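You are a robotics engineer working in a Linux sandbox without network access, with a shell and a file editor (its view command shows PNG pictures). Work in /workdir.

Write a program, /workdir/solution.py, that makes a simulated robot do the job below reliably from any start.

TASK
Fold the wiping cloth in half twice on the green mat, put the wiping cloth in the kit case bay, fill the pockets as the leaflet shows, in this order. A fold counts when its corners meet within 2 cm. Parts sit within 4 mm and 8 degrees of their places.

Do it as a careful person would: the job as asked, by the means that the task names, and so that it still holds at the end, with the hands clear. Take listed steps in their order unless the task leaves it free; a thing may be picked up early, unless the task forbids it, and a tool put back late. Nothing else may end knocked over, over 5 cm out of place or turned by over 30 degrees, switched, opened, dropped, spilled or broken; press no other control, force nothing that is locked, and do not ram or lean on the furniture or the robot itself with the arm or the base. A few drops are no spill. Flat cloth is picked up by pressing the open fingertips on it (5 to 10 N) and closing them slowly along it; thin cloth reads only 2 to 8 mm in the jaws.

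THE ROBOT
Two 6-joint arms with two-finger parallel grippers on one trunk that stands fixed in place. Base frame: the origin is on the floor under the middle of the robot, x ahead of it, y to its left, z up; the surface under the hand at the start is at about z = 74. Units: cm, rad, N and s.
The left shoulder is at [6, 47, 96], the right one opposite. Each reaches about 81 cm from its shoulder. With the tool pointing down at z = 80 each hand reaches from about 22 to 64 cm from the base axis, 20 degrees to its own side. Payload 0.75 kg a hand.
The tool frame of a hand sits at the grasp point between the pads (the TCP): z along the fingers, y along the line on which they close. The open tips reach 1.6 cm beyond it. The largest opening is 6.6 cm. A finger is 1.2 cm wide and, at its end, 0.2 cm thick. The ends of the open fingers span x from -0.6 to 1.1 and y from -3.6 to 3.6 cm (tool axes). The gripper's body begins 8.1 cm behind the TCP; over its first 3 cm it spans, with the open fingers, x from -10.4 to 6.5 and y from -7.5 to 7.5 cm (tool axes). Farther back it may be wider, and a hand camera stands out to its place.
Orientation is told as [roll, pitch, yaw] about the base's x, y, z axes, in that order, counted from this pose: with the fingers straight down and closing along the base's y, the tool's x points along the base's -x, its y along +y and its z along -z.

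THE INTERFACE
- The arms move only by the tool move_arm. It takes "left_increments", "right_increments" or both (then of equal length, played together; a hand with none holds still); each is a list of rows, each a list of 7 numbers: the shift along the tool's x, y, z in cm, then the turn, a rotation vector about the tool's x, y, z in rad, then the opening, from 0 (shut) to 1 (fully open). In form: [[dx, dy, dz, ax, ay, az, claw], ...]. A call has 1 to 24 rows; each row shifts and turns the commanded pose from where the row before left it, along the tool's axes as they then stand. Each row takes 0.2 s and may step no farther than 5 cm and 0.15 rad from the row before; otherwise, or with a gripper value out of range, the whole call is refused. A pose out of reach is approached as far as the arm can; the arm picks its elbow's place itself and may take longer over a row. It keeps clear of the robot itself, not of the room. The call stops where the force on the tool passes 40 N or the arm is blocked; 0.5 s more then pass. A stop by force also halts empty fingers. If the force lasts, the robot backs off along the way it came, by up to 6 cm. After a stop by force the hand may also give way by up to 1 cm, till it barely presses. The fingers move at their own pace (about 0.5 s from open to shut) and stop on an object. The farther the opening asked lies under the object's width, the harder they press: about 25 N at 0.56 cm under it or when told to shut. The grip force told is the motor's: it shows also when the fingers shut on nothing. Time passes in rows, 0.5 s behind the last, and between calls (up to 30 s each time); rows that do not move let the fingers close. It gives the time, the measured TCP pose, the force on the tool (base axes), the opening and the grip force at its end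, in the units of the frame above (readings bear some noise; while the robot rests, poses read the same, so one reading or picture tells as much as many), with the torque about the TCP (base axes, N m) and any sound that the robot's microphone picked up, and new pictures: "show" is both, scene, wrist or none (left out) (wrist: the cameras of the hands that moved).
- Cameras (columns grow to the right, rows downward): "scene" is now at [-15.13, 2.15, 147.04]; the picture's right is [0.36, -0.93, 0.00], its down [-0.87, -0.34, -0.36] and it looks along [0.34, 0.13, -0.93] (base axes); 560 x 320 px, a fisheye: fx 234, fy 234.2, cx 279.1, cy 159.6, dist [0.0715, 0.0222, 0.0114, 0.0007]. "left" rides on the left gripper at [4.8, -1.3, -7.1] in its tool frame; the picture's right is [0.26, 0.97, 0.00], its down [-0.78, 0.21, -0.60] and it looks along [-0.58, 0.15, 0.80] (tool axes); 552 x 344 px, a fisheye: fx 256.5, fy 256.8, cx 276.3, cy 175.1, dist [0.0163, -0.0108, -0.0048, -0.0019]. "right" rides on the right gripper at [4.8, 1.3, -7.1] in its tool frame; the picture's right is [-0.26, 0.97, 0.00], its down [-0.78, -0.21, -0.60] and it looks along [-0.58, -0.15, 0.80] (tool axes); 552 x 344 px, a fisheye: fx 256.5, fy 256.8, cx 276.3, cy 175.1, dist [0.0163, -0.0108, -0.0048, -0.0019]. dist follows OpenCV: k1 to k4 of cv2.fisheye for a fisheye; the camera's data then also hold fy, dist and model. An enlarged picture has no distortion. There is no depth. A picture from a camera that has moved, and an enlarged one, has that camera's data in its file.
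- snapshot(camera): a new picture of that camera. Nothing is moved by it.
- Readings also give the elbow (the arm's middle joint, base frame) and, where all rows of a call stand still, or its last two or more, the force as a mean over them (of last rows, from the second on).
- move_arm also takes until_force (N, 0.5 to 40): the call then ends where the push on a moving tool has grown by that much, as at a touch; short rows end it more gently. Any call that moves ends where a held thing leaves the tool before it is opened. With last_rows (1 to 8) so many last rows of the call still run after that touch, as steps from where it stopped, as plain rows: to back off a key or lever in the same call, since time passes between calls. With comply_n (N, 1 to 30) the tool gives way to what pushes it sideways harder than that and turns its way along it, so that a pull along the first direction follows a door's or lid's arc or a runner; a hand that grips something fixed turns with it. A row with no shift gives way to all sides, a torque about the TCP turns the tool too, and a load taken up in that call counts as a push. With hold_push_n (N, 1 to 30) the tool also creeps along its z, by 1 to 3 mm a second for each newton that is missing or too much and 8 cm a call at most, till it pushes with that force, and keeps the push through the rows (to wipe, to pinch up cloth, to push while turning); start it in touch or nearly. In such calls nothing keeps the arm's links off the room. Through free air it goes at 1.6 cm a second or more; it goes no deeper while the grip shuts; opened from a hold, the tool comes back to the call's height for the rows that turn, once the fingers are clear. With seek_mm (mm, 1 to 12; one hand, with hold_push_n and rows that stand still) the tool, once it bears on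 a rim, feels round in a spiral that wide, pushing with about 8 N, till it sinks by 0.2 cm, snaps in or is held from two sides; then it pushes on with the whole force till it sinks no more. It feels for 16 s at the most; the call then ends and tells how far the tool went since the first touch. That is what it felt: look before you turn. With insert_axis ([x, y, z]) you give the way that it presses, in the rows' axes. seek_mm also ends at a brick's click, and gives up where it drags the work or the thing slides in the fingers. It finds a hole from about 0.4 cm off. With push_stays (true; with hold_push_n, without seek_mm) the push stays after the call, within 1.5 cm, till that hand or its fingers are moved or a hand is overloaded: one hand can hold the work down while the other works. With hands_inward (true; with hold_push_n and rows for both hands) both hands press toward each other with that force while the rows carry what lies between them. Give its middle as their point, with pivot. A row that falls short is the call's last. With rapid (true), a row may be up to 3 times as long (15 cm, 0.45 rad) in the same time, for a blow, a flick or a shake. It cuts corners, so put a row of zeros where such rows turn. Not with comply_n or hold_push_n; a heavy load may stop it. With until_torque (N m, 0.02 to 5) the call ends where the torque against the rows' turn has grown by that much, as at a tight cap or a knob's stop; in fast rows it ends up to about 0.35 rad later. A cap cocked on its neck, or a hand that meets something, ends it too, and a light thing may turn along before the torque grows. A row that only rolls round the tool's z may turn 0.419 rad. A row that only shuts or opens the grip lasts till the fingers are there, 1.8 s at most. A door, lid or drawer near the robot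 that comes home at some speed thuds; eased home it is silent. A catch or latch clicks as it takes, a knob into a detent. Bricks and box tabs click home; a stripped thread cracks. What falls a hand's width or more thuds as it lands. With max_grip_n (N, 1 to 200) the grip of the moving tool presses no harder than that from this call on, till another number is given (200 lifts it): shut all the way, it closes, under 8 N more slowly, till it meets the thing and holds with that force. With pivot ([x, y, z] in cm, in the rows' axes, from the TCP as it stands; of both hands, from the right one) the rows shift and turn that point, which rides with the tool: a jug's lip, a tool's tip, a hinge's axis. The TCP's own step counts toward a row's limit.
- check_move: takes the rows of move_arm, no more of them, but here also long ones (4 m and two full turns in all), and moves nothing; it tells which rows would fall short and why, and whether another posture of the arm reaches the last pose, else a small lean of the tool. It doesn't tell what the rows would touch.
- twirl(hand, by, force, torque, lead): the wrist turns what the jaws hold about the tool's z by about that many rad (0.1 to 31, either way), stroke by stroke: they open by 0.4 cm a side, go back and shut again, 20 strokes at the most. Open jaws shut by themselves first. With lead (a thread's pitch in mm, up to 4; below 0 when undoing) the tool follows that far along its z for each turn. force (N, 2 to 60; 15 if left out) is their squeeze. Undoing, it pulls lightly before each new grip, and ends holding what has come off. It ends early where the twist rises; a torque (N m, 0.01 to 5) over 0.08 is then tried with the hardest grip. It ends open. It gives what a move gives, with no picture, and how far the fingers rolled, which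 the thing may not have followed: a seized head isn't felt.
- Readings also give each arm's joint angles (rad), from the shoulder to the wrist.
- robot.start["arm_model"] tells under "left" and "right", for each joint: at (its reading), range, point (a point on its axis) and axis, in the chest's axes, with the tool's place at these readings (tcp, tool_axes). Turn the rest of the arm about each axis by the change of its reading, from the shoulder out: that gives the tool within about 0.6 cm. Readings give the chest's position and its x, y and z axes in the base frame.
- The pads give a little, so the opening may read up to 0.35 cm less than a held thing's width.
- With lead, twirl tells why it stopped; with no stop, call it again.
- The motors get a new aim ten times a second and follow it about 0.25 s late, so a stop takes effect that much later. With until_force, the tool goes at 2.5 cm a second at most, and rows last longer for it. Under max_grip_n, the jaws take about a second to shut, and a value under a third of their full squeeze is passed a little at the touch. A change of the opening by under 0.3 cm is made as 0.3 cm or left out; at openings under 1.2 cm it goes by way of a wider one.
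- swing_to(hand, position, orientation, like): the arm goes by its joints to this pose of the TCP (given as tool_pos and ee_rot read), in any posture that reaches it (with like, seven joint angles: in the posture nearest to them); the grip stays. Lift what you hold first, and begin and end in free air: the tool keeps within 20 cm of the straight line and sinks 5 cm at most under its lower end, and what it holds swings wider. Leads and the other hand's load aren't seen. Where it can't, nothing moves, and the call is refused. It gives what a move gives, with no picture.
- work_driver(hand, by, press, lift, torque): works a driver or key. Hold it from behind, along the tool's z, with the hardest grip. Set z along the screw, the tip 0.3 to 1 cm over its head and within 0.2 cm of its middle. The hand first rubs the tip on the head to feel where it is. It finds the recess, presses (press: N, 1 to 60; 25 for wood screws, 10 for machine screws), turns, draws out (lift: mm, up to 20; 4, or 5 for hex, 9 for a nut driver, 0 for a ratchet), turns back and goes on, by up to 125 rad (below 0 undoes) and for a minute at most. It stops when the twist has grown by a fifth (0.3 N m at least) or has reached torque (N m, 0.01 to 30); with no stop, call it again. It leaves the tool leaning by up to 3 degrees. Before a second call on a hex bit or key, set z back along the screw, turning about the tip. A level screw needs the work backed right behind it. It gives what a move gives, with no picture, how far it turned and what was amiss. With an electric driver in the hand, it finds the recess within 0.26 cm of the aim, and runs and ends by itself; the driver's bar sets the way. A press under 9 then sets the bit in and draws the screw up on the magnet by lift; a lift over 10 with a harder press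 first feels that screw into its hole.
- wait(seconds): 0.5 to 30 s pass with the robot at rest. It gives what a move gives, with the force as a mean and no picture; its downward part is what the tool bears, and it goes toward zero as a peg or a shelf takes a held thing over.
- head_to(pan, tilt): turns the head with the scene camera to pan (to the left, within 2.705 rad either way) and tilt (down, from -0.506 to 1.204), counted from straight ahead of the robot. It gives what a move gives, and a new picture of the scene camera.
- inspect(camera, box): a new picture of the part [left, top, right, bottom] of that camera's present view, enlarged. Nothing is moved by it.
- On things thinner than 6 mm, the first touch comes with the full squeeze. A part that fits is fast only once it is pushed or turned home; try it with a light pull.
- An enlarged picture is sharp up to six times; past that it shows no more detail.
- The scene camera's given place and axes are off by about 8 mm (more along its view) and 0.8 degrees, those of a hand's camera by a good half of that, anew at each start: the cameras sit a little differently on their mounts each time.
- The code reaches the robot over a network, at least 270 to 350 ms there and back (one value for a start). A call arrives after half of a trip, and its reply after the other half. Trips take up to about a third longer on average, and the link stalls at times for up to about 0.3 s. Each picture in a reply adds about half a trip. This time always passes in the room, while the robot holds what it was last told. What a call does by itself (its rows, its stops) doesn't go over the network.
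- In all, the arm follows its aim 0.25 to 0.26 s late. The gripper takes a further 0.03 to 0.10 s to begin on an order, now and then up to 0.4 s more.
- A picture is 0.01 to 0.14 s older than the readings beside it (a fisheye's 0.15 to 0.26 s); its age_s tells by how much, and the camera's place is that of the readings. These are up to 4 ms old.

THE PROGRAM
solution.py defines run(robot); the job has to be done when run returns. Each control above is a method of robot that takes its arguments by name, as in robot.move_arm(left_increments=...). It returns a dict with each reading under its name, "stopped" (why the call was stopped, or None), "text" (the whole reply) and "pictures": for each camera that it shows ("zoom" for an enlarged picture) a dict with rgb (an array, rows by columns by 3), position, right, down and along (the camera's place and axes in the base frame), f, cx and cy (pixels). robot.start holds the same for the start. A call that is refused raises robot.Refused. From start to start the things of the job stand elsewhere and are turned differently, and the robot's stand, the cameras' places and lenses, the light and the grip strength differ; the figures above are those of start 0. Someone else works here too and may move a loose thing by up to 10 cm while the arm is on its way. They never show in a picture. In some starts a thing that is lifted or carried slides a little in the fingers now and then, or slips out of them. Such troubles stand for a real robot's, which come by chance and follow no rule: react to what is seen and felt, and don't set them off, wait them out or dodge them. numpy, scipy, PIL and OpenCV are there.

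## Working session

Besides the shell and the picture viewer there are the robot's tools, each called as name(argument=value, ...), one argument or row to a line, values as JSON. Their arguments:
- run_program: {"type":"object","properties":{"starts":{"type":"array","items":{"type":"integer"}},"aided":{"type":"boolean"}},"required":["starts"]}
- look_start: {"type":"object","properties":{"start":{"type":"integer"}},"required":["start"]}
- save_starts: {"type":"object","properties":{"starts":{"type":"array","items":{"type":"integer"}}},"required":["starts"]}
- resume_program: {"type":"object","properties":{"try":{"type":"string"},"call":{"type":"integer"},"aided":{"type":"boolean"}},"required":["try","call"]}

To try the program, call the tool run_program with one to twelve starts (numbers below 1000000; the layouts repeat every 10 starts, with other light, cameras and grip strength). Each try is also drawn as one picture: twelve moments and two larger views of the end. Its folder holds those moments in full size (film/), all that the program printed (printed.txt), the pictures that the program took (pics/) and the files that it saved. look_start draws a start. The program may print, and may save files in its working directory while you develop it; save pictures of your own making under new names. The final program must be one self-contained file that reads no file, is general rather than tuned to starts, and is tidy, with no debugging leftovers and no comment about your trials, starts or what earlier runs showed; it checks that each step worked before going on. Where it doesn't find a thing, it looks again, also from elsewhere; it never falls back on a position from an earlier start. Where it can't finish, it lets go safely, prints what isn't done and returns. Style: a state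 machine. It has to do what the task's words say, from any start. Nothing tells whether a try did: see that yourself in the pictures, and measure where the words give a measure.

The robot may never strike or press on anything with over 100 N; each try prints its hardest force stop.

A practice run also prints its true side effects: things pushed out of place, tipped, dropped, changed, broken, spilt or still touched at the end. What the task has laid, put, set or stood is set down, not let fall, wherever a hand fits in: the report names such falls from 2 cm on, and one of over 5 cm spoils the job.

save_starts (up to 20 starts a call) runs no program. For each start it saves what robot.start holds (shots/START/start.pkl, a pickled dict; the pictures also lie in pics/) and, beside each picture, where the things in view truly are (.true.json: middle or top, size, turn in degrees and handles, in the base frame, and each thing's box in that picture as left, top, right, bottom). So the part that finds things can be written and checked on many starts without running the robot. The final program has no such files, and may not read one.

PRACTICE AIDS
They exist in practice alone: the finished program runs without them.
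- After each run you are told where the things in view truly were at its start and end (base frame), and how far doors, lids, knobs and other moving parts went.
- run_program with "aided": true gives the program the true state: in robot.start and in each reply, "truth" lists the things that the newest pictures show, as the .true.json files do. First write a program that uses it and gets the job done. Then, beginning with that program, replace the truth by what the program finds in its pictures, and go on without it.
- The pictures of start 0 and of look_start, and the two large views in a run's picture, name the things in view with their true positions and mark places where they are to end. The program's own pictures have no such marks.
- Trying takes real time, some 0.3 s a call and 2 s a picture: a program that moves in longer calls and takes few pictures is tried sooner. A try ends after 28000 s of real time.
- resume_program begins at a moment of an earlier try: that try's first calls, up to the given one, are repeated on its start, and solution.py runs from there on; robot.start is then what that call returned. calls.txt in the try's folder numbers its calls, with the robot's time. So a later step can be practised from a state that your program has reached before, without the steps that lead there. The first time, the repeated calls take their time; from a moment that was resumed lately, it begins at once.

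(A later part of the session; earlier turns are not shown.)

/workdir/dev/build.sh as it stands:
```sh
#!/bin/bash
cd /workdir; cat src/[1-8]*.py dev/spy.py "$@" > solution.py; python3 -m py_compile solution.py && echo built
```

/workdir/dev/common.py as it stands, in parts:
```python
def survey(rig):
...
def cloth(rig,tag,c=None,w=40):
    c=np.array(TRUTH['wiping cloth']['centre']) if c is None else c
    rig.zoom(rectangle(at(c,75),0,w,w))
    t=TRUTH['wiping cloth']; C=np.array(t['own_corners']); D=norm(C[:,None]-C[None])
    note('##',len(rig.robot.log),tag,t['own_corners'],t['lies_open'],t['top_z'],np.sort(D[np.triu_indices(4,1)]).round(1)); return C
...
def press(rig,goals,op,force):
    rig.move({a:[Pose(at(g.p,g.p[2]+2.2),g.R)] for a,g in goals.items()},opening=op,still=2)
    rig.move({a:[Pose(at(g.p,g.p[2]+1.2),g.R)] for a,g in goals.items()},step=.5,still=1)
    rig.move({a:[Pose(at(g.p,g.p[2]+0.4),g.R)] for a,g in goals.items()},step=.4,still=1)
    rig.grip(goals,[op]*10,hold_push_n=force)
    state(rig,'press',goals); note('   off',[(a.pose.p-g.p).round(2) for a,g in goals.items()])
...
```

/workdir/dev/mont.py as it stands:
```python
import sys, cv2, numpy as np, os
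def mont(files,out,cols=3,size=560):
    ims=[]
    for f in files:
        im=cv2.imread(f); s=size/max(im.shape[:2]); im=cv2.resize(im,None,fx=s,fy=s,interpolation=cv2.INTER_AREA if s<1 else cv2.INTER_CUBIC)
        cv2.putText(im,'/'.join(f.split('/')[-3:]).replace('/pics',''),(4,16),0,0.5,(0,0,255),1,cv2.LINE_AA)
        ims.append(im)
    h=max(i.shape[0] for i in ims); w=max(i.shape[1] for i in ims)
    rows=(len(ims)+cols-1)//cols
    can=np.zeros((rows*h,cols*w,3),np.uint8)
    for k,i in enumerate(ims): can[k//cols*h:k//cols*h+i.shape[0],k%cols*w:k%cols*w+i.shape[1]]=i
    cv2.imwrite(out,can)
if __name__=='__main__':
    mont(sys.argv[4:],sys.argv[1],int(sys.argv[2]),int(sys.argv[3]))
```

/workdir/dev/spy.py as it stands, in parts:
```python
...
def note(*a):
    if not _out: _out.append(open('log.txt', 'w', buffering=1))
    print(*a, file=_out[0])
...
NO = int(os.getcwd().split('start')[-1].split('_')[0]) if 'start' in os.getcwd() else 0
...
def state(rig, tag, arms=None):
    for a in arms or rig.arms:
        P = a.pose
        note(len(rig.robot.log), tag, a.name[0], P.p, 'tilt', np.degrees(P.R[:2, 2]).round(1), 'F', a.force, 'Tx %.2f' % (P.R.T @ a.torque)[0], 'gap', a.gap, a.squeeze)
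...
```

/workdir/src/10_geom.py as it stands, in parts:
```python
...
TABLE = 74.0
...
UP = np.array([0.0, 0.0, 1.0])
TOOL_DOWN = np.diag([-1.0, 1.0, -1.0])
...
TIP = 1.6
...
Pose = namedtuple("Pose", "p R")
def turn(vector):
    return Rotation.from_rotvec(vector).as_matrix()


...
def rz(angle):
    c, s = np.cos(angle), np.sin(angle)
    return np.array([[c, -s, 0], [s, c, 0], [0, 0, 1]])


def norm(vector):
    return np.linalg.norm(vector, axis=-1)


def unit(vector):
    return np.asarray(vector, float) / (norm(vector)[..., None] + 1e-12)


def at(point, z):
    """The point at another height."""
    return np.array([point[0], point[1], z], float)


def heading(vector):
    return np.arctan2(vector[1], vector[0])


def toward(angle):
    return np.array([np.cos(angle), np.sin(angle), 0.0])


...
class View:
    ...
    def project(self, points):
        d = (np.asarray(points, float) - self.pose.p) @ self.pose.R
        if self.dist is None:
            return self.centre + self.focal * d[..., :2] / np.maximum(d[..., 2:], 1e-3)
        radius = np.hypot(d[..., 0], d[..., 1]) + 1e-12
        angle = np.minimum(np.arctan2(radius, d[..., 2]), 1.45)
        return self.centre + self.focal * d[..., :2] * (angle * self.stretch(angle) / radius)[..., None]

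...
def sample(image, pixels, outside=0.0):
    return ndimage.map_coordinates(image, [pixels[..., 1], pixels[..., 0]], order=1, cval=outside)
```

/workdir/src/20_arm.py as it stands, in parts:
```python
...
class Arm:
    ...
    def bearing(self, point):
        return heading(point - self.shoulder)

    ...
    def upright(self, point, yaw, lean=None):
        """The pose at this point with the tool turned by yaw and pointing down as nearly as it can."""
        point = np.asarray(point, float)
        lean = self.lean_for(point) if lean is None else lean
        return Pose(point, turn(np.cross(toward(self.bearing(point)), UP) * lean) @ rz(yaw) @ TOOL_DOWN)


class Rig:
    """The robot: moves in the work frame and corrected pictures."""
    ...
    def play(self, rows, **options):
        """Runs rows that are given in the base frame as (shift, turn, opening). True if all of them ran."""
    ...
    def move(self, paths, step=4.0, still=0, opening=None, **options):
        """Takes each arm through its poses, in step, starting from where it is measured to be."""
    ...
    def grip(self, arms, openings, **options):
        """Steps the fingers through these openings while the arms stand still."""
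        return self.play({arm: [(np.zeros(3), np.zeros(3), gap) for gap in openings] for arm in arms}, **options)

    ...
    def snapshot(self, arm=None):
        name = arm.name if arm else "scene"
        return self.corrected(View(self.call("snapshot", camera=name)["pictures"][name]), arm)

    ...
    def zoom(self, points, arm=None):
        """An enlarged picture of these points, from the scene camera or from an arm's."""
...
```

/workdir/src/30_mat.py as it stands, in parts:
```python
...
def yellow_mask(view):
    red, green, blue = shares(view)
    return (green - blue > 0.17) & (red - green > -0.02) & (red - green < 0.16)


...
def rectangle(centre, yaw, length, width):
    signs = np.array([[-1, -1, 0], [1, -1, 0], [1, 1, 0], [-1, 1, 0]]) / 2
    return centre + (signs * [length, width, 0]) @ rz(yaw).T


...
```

View /workdir/view/m.png

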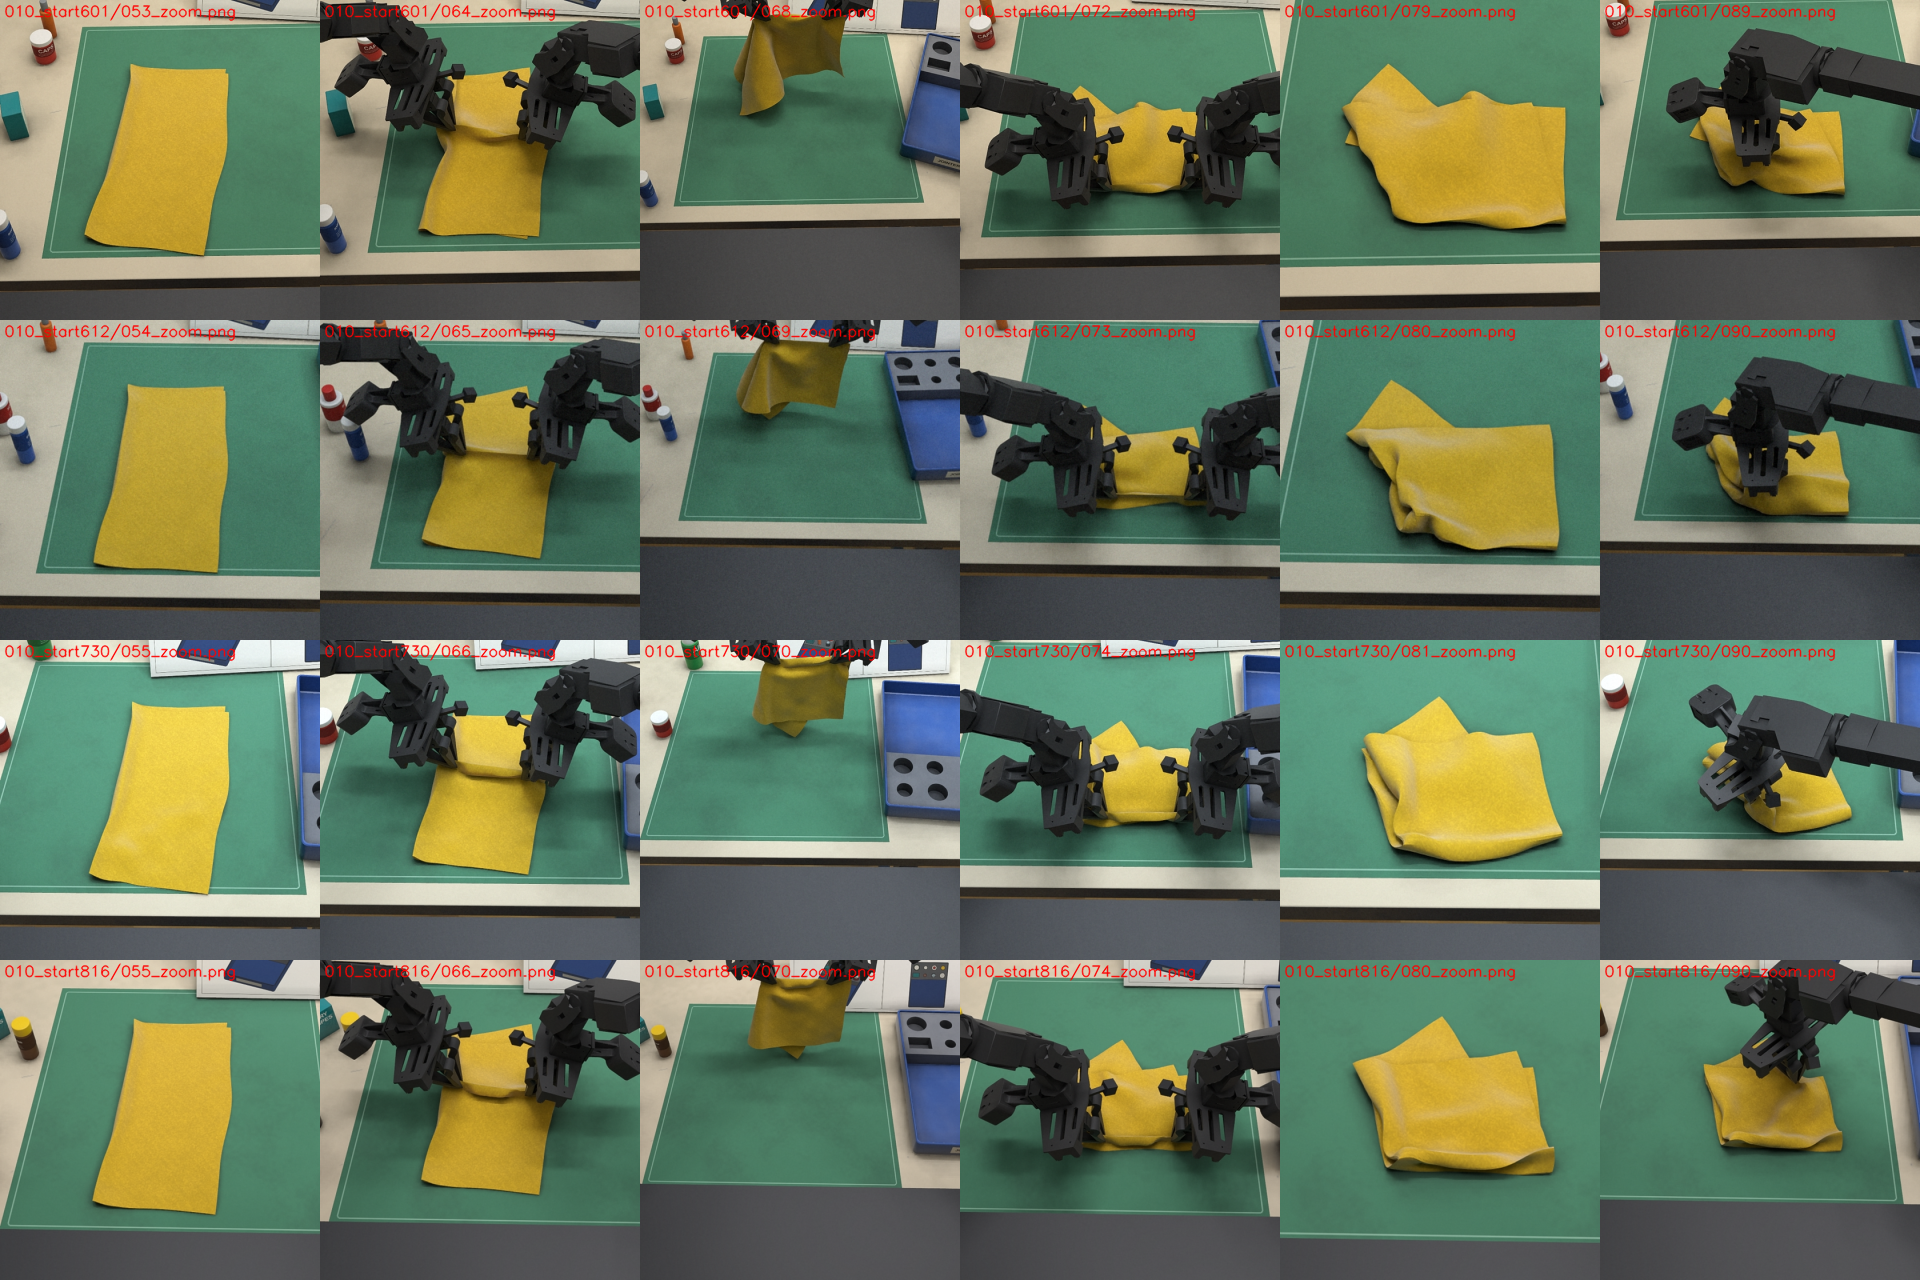

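```bash
cd /workdir && python3 dev/mont.py view/m.png 5 340 $(for s in 734 805 723; do ls runs/010_start$s/pics/*zoom.png | tail -n +2 | head -5; done); for s in 734 805 723; do head -22 runs/010_start$s/log.txt | cut -c1-220; echo; done
```

```text
mat [44.05  5.43 -0.21] 0.53625 0.905 rise 0.12780117568573007 dq [-1.32 -0.06  0.57  4.5  -2.62  1.87] [-1.09  0.26 -0.86  3.11  0.4  -3.8 ]
## 23 start [[28.5, 19.8, 74.1], [33.4, -12.2, 74.1], [65.4, -8.0, 74.4], [60.6, 24.0, 74.1]] 1.0 74.4 [32.3 32.4 32.4 32.4 45.3 46.2]
28 press l [44.7  19.85 75.86] tilt [-0.2  0.2] F [-2.2  1.6  5.8] Tx -0.05 gap 4.3 0.1
28 press r [49.14 -8.17 75.84] tilt [-0.4 -0.2] F [-3.7 -3.   6.5] Tx 0.10 gap 4.28 0.1
   off [array([ 0.  , -0.05,  0.06]), array([ 0.19, -0.02,  0.04])]
29 shut l [44.74 19.79 75.86] tilt [-0.2  0.1] F [-3.6  2.4  7. ] Tx -0.07 gap 0.26 4.8
29 shut r [49.28 -8.06 75.84] tilt [-0.3  0.1] F [-6.8 -4.1  6.2] Tx 0.07 gap 0.23 29.4
30 LIFT l [43.72 20.1  78.48] tilt [-2.8  1.6] F [ 0.2 -3.6 -3.6] Tx -0.13 gap 0.26 5.1
30 LIFT r [47.89 -8.37 77.84] tilt [-2.5 -1.6] F [ 1.6  5.5 -2.5] Tx 0.08 gap 0.23 27.9
## 31 lifted1 [[31.5, 21.4, 74.1], [34.2, -10.8, 74.1], [61.5, -9.0, 74.1], [57.6, 22.8, 74.1]] 0.87 77.4 [26.1 27.4 32.  32.3 40.9 42.7]
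33 hang l [56.28 -6.89 95.58] tilt [ 15.8 -47. ] F [-9.7  6.   0.5] Tx 0.01 gap 0.25 4.9
33 hang r [28.34 -7.55 96.15] tilt [ 0.6 -1.5] F [-1.5 -4.5 -1.2] Tx -0.07 gap 0.22 29.2
## 34 hang1 [[59.7, -5.6, 82.9], [27.6, -6.4, 80.0], [25.8, -8.6, 80.1], [57.8, -9.8, 79.8]] 0.13 95.4 [ 2.8  5.6 30.4 32.  32.2 34.1]
36 laid l [56.39 11.3  77.59] tilt [ 5.4 -7.8] F [-0.7 -0.7  0.6] Tx -0.10 gap 0.26 4.7
36 laid r [28.19 12.24 77.14] tilt [ 1.8 12.4] F [-0.8 -3.4  2. ] Tx 0.18 gap 0.22 28.4
## 37 laid1 [[58.9, 0.3, 74.1], [26.5, 0.4, 74.1], [23.7, -0.3, 74.1], [55.6, -5.2, 74.1]] 0.54 76.7 [ 2.9  6.4 29.6 32.3 32.4 35.2]
## 43 fold1 [[58.4, 0.6, 74.1], [26.3, 0.5, 74.1], [23.6, -0.3, 74.1], [55.5, -4.2, 74.1]] 0.58 76.0 [ 2.8  5.6 29.6 32.1 32.1 34.8]
VAR2 5.5 9
48 press l [41.71 12.63 75.94] tilt [ -0.9 -20. ] F [-2.9  4.   9.7] Tx -0.18 gap 5.47 0.6
48 press r [41.58  1.83 75.81] tilt [ 1.9 20.6] F [-3.6 -5.7  9.5] Tx 0.36 gap 5.53 0.3
   off [array([ 0.08, -0.4 , -0.16]), array([ 0.66,  0.57, -0.29])]
49 shut l [41.76 12.16 75.93] tilt [ -0.6 -20.5] F [-3.5  3.1 11.1] Tx 0.12 gap 0.35 9.5

mat [48.95 -0.03 -0.37] 0.48375 0.81 rise -0.039436612419032326 dq [-0.68 -0.24  0.16  1.71 -2.11  1.36] [-0.78  0.01 -0.51  1.67 -0.08 -1.37]
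## 23 start [[34.1, 20.3, 74.1], [34.7, -12.0, 74.1], [67.0, -12.0, 74.1], [66.4, 20.3, 74.1]] 1.0 74.3 [32.3 32.3 32.3 32.3 45.3 46.1]
28 press l [50.21 18.21 75.96] tilt [-0.2  0.3] F [-3.9  2.   8.6] Tx -0.02 gap 4.29 0.1
28 press r [50.71 -9.87 75.86] tilt [-0.1 -0.1] F [-5.9 -5.3  6.6] Tx 0.11 gap 4.29 0.0
   off [array([ 0.08, -0.08,  0.16]), array([0.04, 0.13, 0.06])]
29 shut l [50.21 18.01 75.95] tilt [-0.2  0.3] F [-3.1  1.2  7.5] Tx -0.06 gap 0.2 33.0
29 shut r [50.76 -9.77 75.85] tilt [-0.1 -0. ] F [0.5 0.1 6.6] Tx 0.04 gap 0.26 7.7
30 LIFT l [49.27 18.14 78.41] tilt [-2.4  1.2] F [ 2.1 -4.1 -1.9] Tx -0.15 gap 0.2 32.6
30 LIFT r [ 49.6  -10.16  77.96] tilt [-2.6 -1.7] F [ 1.5  3.9 -2.4] Tx 0.11 gap 0.26 8.0
## 31 lifted1 [[37.3, 21.0, 74.1], [38.2, -11.2, 74.1], [62.2, -13.7, 74.1], [63.4, 18.6, 74.1]] 0.82 77.7 [24.1 26.2 32.2 32.3 39.  42.7]
33 hang l [58.33 -7.08 95.12] tilt [ 15.9 -47.7] F [-4.2  0.4  2.2] Tx 0.02 gap 0.2 32.9
33 hang r [31.12 -7.48 96.38] tilt [ 0.6 -1.7] F [-0.6 -5.1 -1.9] Tx -0.11 gap 0.26 7.3
## 34 hang1 [[62.4, -8.4, 83.5], [30.9, -8.2, 81.7], [26.8, -6.9, 82.1], [58.6, -9.2, 79.9]] 0.17 95.8 [ 4.3  5.3 27.8 31.6 32.  35.7]
36 laid l [58.71 11.82 77.92] tilt [  8.4 -13.2] F [-0.6 -0.8  0.9] Tx -0.09 gap 0.2 33.4
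36 laid r [30.81 11.99 76.93] tilt [ 2.4 15.4] F [-1.9 -8.1  1.6] Tx 0.10 gap 0.26 8.3
## 37 laid1 [[62.2, 3.9, 74.1], [30.4, 1.7, 74.1], [26.2, -1.1, 74.1], [58.4, -2.7, 74.1]] 0.57 77.3 [ 5.   7.6 28.3 31.9 32.2 36.3]
## 43 fold1 [[62.5, 3.9, 74.1], [30.7, 1.9, 74.1], [26.5, -0.8, 74.1], [58.7, -3.0, 74.1]] 0.61 76.2 [ 5.   7.9 28.4 31.9 32.3 36.3]
VAR2 4.3 5
48 press l [44.73 14.17 77.17] tilt [  0.4 -20. ] F [-0.8 -1.6  7.9] Tx 0.32 gap 4.29 0.1
48 press r [44.74  3.19 75.86] tilt [ 0.4 20.2] F [-4.9 -6.2  6.9] Tx 0.17 gap 4.26 0.1
   off [array([ 0.24, -0.23,  1.07]), array([ 0.29,  0.59, -0.24])]
49 shut l [44.68 14.26 77.14] tilt [  0.2 -19.8] F [-0.2 -0.2  5.5] Tx -0.01 gap 0.0 26.0

mat [42.97  5.15 -0.72] 0.6241666666666666 0.99 rise 0.18388194979907344 dq [-1.31 -0.49  0.79  3.09 -0.1  -0.91] [-2.89 -1.26  1.04  6.78  2.58  1.42]
## 23 start [[24.3, 23.9, 74.1], [22.4, -8.4, 74.1], [54.5, -10.9, 74.1], [56.5, 21.3, 74.1]] 1.0 74.3 [32.2 32.3 32.3 32.4 45.2 46.1]
28 press l [39.88 20.73 76.08] tilt [-0.6  0.5] F [-3.2  3.2  6.6] Tx -0.12 gap 4.3 0.1
28 press r [38.73 -7.18 76.28] tilt [0.2 0.4] F [-0.7  0.1  8.2] Tx -0.15 gap 4.3 0.2
   off [array([-0.25,  0.12,  0.28]), array([0.31, 0.46, 0.48])]
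29 shut l [39.97 20.62 76.07] tilt [-0.6  0.5] F [-1.1  0.6  6.6] Tx -0.09 gap 0.28 6.8
29 shut r [38.75 -7.17 76.29] tilt [0.1 0.2] F [-2.5 -2.9  8.1] Tx -0.05 gap 0.24 31.6
30 LIFT l [39.33 20.75 79.03] tilt [-2.5  1.8] F [-1.1 -1.5 -3.7] Tx -0.15 gap 0.28 6.6
30 LIFT r [37.96 -7.89 78.66] tilt [-1.5 -1.2] F [ 4.3  8.1 -2.4] Tx 0.06 gap 0.24 31.8
## 31 lifted1 [[26.5, 23.5, 74.1], [24.8, -8.8, 74.1], [52.1, -10.4, 74.1], [52.6, 21.8, 74.1]] 0.86 78.5 [26.2 27.3 32.2 32.3 41.3 42.5]
33 hang l [56.42 -7.46 94.82] tilt [ 14.9 -46.7] F [ 3.3 -1.   1.1] Tx 0.07 gap 0.28 6.8
33 hang r [28.26 -7.09 96.12] tilt [ 1.8 -0.9] F [-1.9 -5.5 -1.5] Tx -0.10 gap 0.21 32.0
## 34 hang1 [[60.1, -8.6, 80.0], [27.9, -6.9, 79.5], [26.7, -7.7, 79.8], [58.8, -10.3, 80.1]] 0.1 95.5 [ 1.5  2.1 31.1 32.2 32.2 33.4]
36 laid l [56.06 12.25 77.54] tilt [ 4.3 -7.5] F [ 4.2 -2.9  1.7] Tx 0.02 gap 0.28 5.2
36 laid r [28.27 12.23 76.86] tilt [ 1.1 12.1] F [-1.1 -5.7  1.8] Tx 0.17 gap 0.21 31.9
## 37 laid1 [[58.8, -1.5, 74.1], [26.5, 0.8, 74.1], [25.7, -1.3, 74.1], [57.9, -2.1, 74.2]] 0.53 77.0 [ 1.1  2.2 31.5 32.2 32.4 33.1]
## 43 fold1 [[58.0, -1.0, 74.1], [25.7, 2.1, 74.1], [25.1, -0.3, 74.1], [57.3, -1.5, 74.2]] 0.54 76.7 [ 0.9  2.5 31.8 32.2 32.4 32.9]
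VAR2 4.3 9
48 press l [42.9  13.18 76.13] tilt [ -0.4 -20.2] F [-5.5  5.2 10.6] Tx -0.23 gap 4.27 0.5
48 press r [41.75  2.36 76.37] tilt [ 1.8 20.1] F [-4.8 -6.  11.2] Tx 0.20 gap 4.3 0.5
   off [array([ 0.6 , -0.52,  0.03]), array([0.23, 0.43, 0.27])]
49 shut l [43.12 12.68 76.1 ] tilt [  0.1 -20.9] F [-3.6  3.5 11.7] Tx 0.07 gap 0.32 7.1
```

View /workdir/view/m.png

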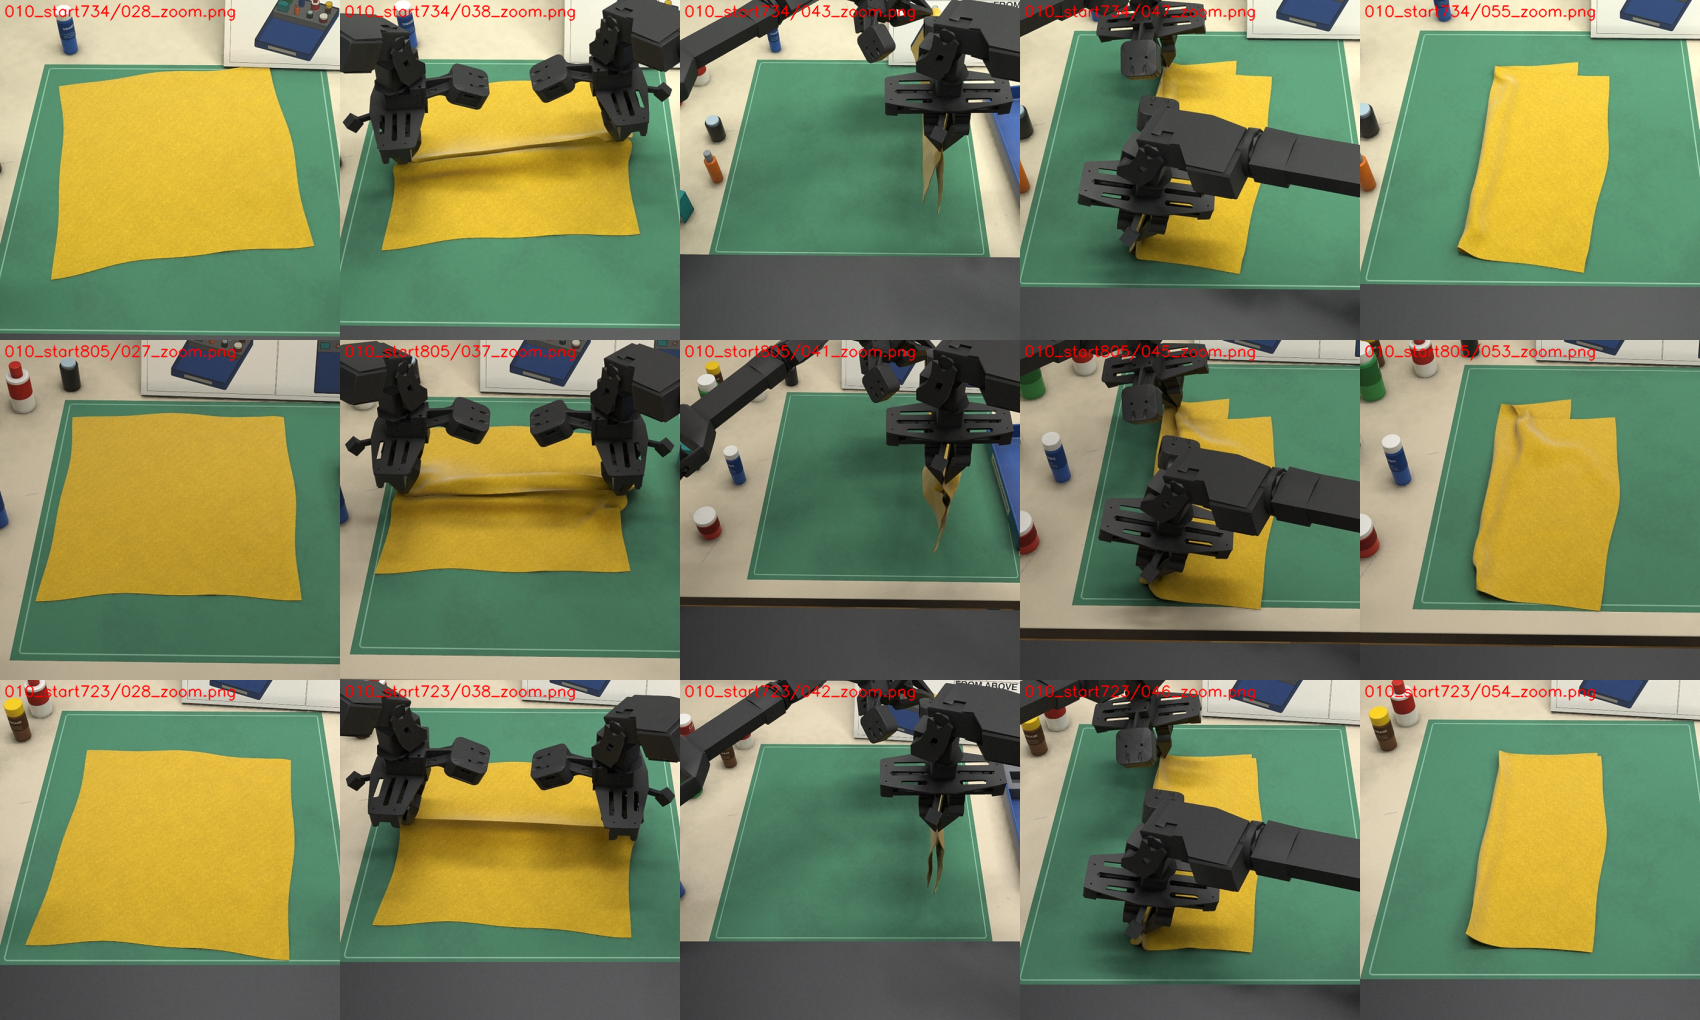

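```bash
cd /workdir && cat > dev/e8.py <<'EOF'
def reachy(a,p,R):
    "adds the least outward lean that brings p in reach"
    p=np.asarray(p,float); d=toward(a.bearing(p))
    for lean in np.arange(0,1.1,.02):
        Q=turn(np.cross(d,UP)*lean)@R
        if norm(p-Q[:,2]*a.HAND-a.shoulder)<58.8: break
    return Pose(p,Q)
def tipped(tip,R): return Pose(tip-R[:,2]*TIP,R)
def edge_pinch(rig,E,op,force,pinned,thick,margin=.7):
    "E: arm -> (edge point, inward, yaw)"
    G={}
    for a,(e,n,yaw) in E.items():
        R=turn(np.cross(n,UP)*(thick/op+.01))@rz(yaw)@TOOL_DOWN
        G[a]=tipped(at(e+n*(op/2-margin),TABLE+thick/2),R)
    rig.move({a:[Pose(at(g.p,83),g.R)] for a,g in G.items()},opening=op)
    press(rig,G,op,force)
    n=int((op-1.3)/.45); gaps=list(np.linspace(op,1.3,n+1))+[0,0,0]
    rows={a:[(E[a][1]*(g0-g1)/2*pinned,np.zeros(3),g1) for g0,g1 in zip(gaps,gaps[1:])] for a in E}
    if not rig.play(rows,hold_push_n=force): rig.grip(E,[0]*4,hold_push_n=force)
    state(rig,'shut',G); note('   moved',[((a.pose.p-g.p)@E[a][1]).round(2) for a,g in G.items()])
def tip_of(a): return a.pose.p+a.pose.R[:,2]*TIP
def carry(rig,T,d,end,H,yaw_to=0.,floor=74.2,tag='',spread=0.,out=None):
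    "T: arm -> (tip, R)"
    m=np.mean([g[0] for g in T.values()],0); off={a:(T[a][0]-m)*[1,1,0] for a in T}
    def pose(p,h,t=1,extra=0):
        res={}
        for a in T:
            tip=at(p+rz(yaw_to*t)@(off[a]+unit(off[a])*(spread+extra)),floor+h); R=rz(yaw_to*t)@T[a][1]
            res[a]=tipped(tip,reachy(a,tip-R[:,2]*TIP,R).R)
        return res
    def path(*ps): return {a:[p[a] for p in ps] for a in T}
    rig.move(path(pose(m,5,0)),step=1.5,still=1); state(rig,'LIFT',T)
    if min(a.gap for a in T)<.05: return False
    cloth(rig,'lifted'+tag)
    s=end-d*(H+5)
    rig.move(path(pose(m,H+5,0)),step=2)
    rig.move(path(*[pose(m+(s-m)*t,H+5,t) for t in np.linspace(0,1,7)]),step=2,still=3); state(rig,'hang',T)
    cloth(rig,'hang'+tag,end-d*(H/2),50)
    rig.move(path(pose(end-d*(H+3.5),H+.8),pose(end-d*(H-2),H-2.5),pose(end-d*(H/2),H/2),pose(end-d*2,2.5),pose(end,1.2)),step=1.2,still=1); state(rig,'laid',T)
    cloth(rig,'laid'+tag)
    rig.grip(T,[2,2])
    rig.move(path(pose(end+d*1,1.4,1,4.5),pose(end+d*1,9,1,5)),step=1.5)
    return True
def main(robot):
    rig=Rig(robot); mat=survey(rig); L,R=rig.arms; v=NO//10%10
    home=lambda s=-1:rig.move({a:[a.upright([34,33*a.side,98],1.57*a.side*s)] for a in rig.arms})
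    home(0)
    op,pinned=[(5,0),(4.3,1),(5.5,1),(3.4,1)][v%4]; note('VAR',op,pinned); deep=(op-.7 if pinned else op/2-.7)
    C=cloth(rig,'start')
    near={a:C[np.argmax(a.side*C[:,1]-C[:,0])] for a in rig.arms}; far={a:C[np.argmax(a.side*C[:,1]+C[:,0])] for a in rig.arms}
    M={a:(near[a]+far[a])/2 for a in rig.arms}; u=unit(M[L]-M[R]); d=np.cross(u,UP)
    edge_pinch(rig,{a:(M[a],-u*a.side,heading(d)) for a in rig.arms},op,6,pinned,.15,margin=1.0)
    for a in rig.arms: rig.snapshot(a)
    xc=max(40,mat[0]-5.5)
    T={a:(tip_of(a),turn(np.cross(-u*a.side,UP)*.5)@rz(heading(d))@TOOL_DOWN) for a in rig.arms}
    if not carry(rig,T,toward(1.571-.5),np.array([xc+3,13.,0]),16.2,-heading(d)-1.571-.5+1.0*0,tag='1') if 0 else not carry(rig,T,toward(1.571),np.array([xc,14.,0]),16.2,-heading(d)-1.571,tag='1'): return
    rig.move({a:[a.upright(at(a.pose.p+[0,6*a.side,0],96),-1.)] for a in rig.arms})
    rig.move({a:[a.upright([36,30*a.side,98],0)] for a in rig.arms})
    C=cloth(rig,'fold1')
    l=C[np.argsort(C[:,0])]; n_,f_=l[:2].mean(0),l[2:].mean(0); d=unit(f_-n_); u=np.cross(UP,d); e=(n_+f_)/2
    im=rig.zoom(rectangle(at(e+u*8,75),0,30,30)); s=np.arange(-4,22,.05); y=sample(yellow_mask(im).astype(float),im.project(at(e,74.2)+s[:,None]*u))>.5
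    lo,hi=s[y][[0,-1]]; note('edges',lo,hi)
    edge_pinch(rig,{R:(e+u*lo,u,heading(d))},op,7,pinned,.3); rig.snapshot(R)
    Rt={a:turn(np.cross(-u*a.side,UP)*.75)@rz(heading(d))@TOOL_DOWN for a in rig.arms}
    rig.move({R:[tipped(tip_of(R)+UP*.7,Rt[R])]},step=1,still=1); state(rig,'tilted',[R])
    edge_pinch(rig,{L:(e+u*hi,-u,heading(d))},op,7,pinned,.3); rig.snapshot(L)
    rig.move({L:[tipped(tip_of(L)+UP*.7,Rt[L])]},step=1,still=1)
    T={a:(tip_of(a),turn(np.cross(-u*a.side,UP)*.6)@rz(heading(d))@TOOL_DOWN) for a in rig.arms}
    if not carry(rig,T,toward(np.pi),np.array([max(32,mat[0]-16),max(0,mat[1]-7),0]),16.2,-heading(d),74.4,tag='2'): return
    rig.move({a:[Pose(at(a.pose.p+[3,10*a.side,0],94),a.pose.R)] for a in rig.arms}); home(0)
    C=cloth(rig,'fold2',w=30)
EOF
dev/build.sh dev/common.py dev/e8.py
```

```text
built
```

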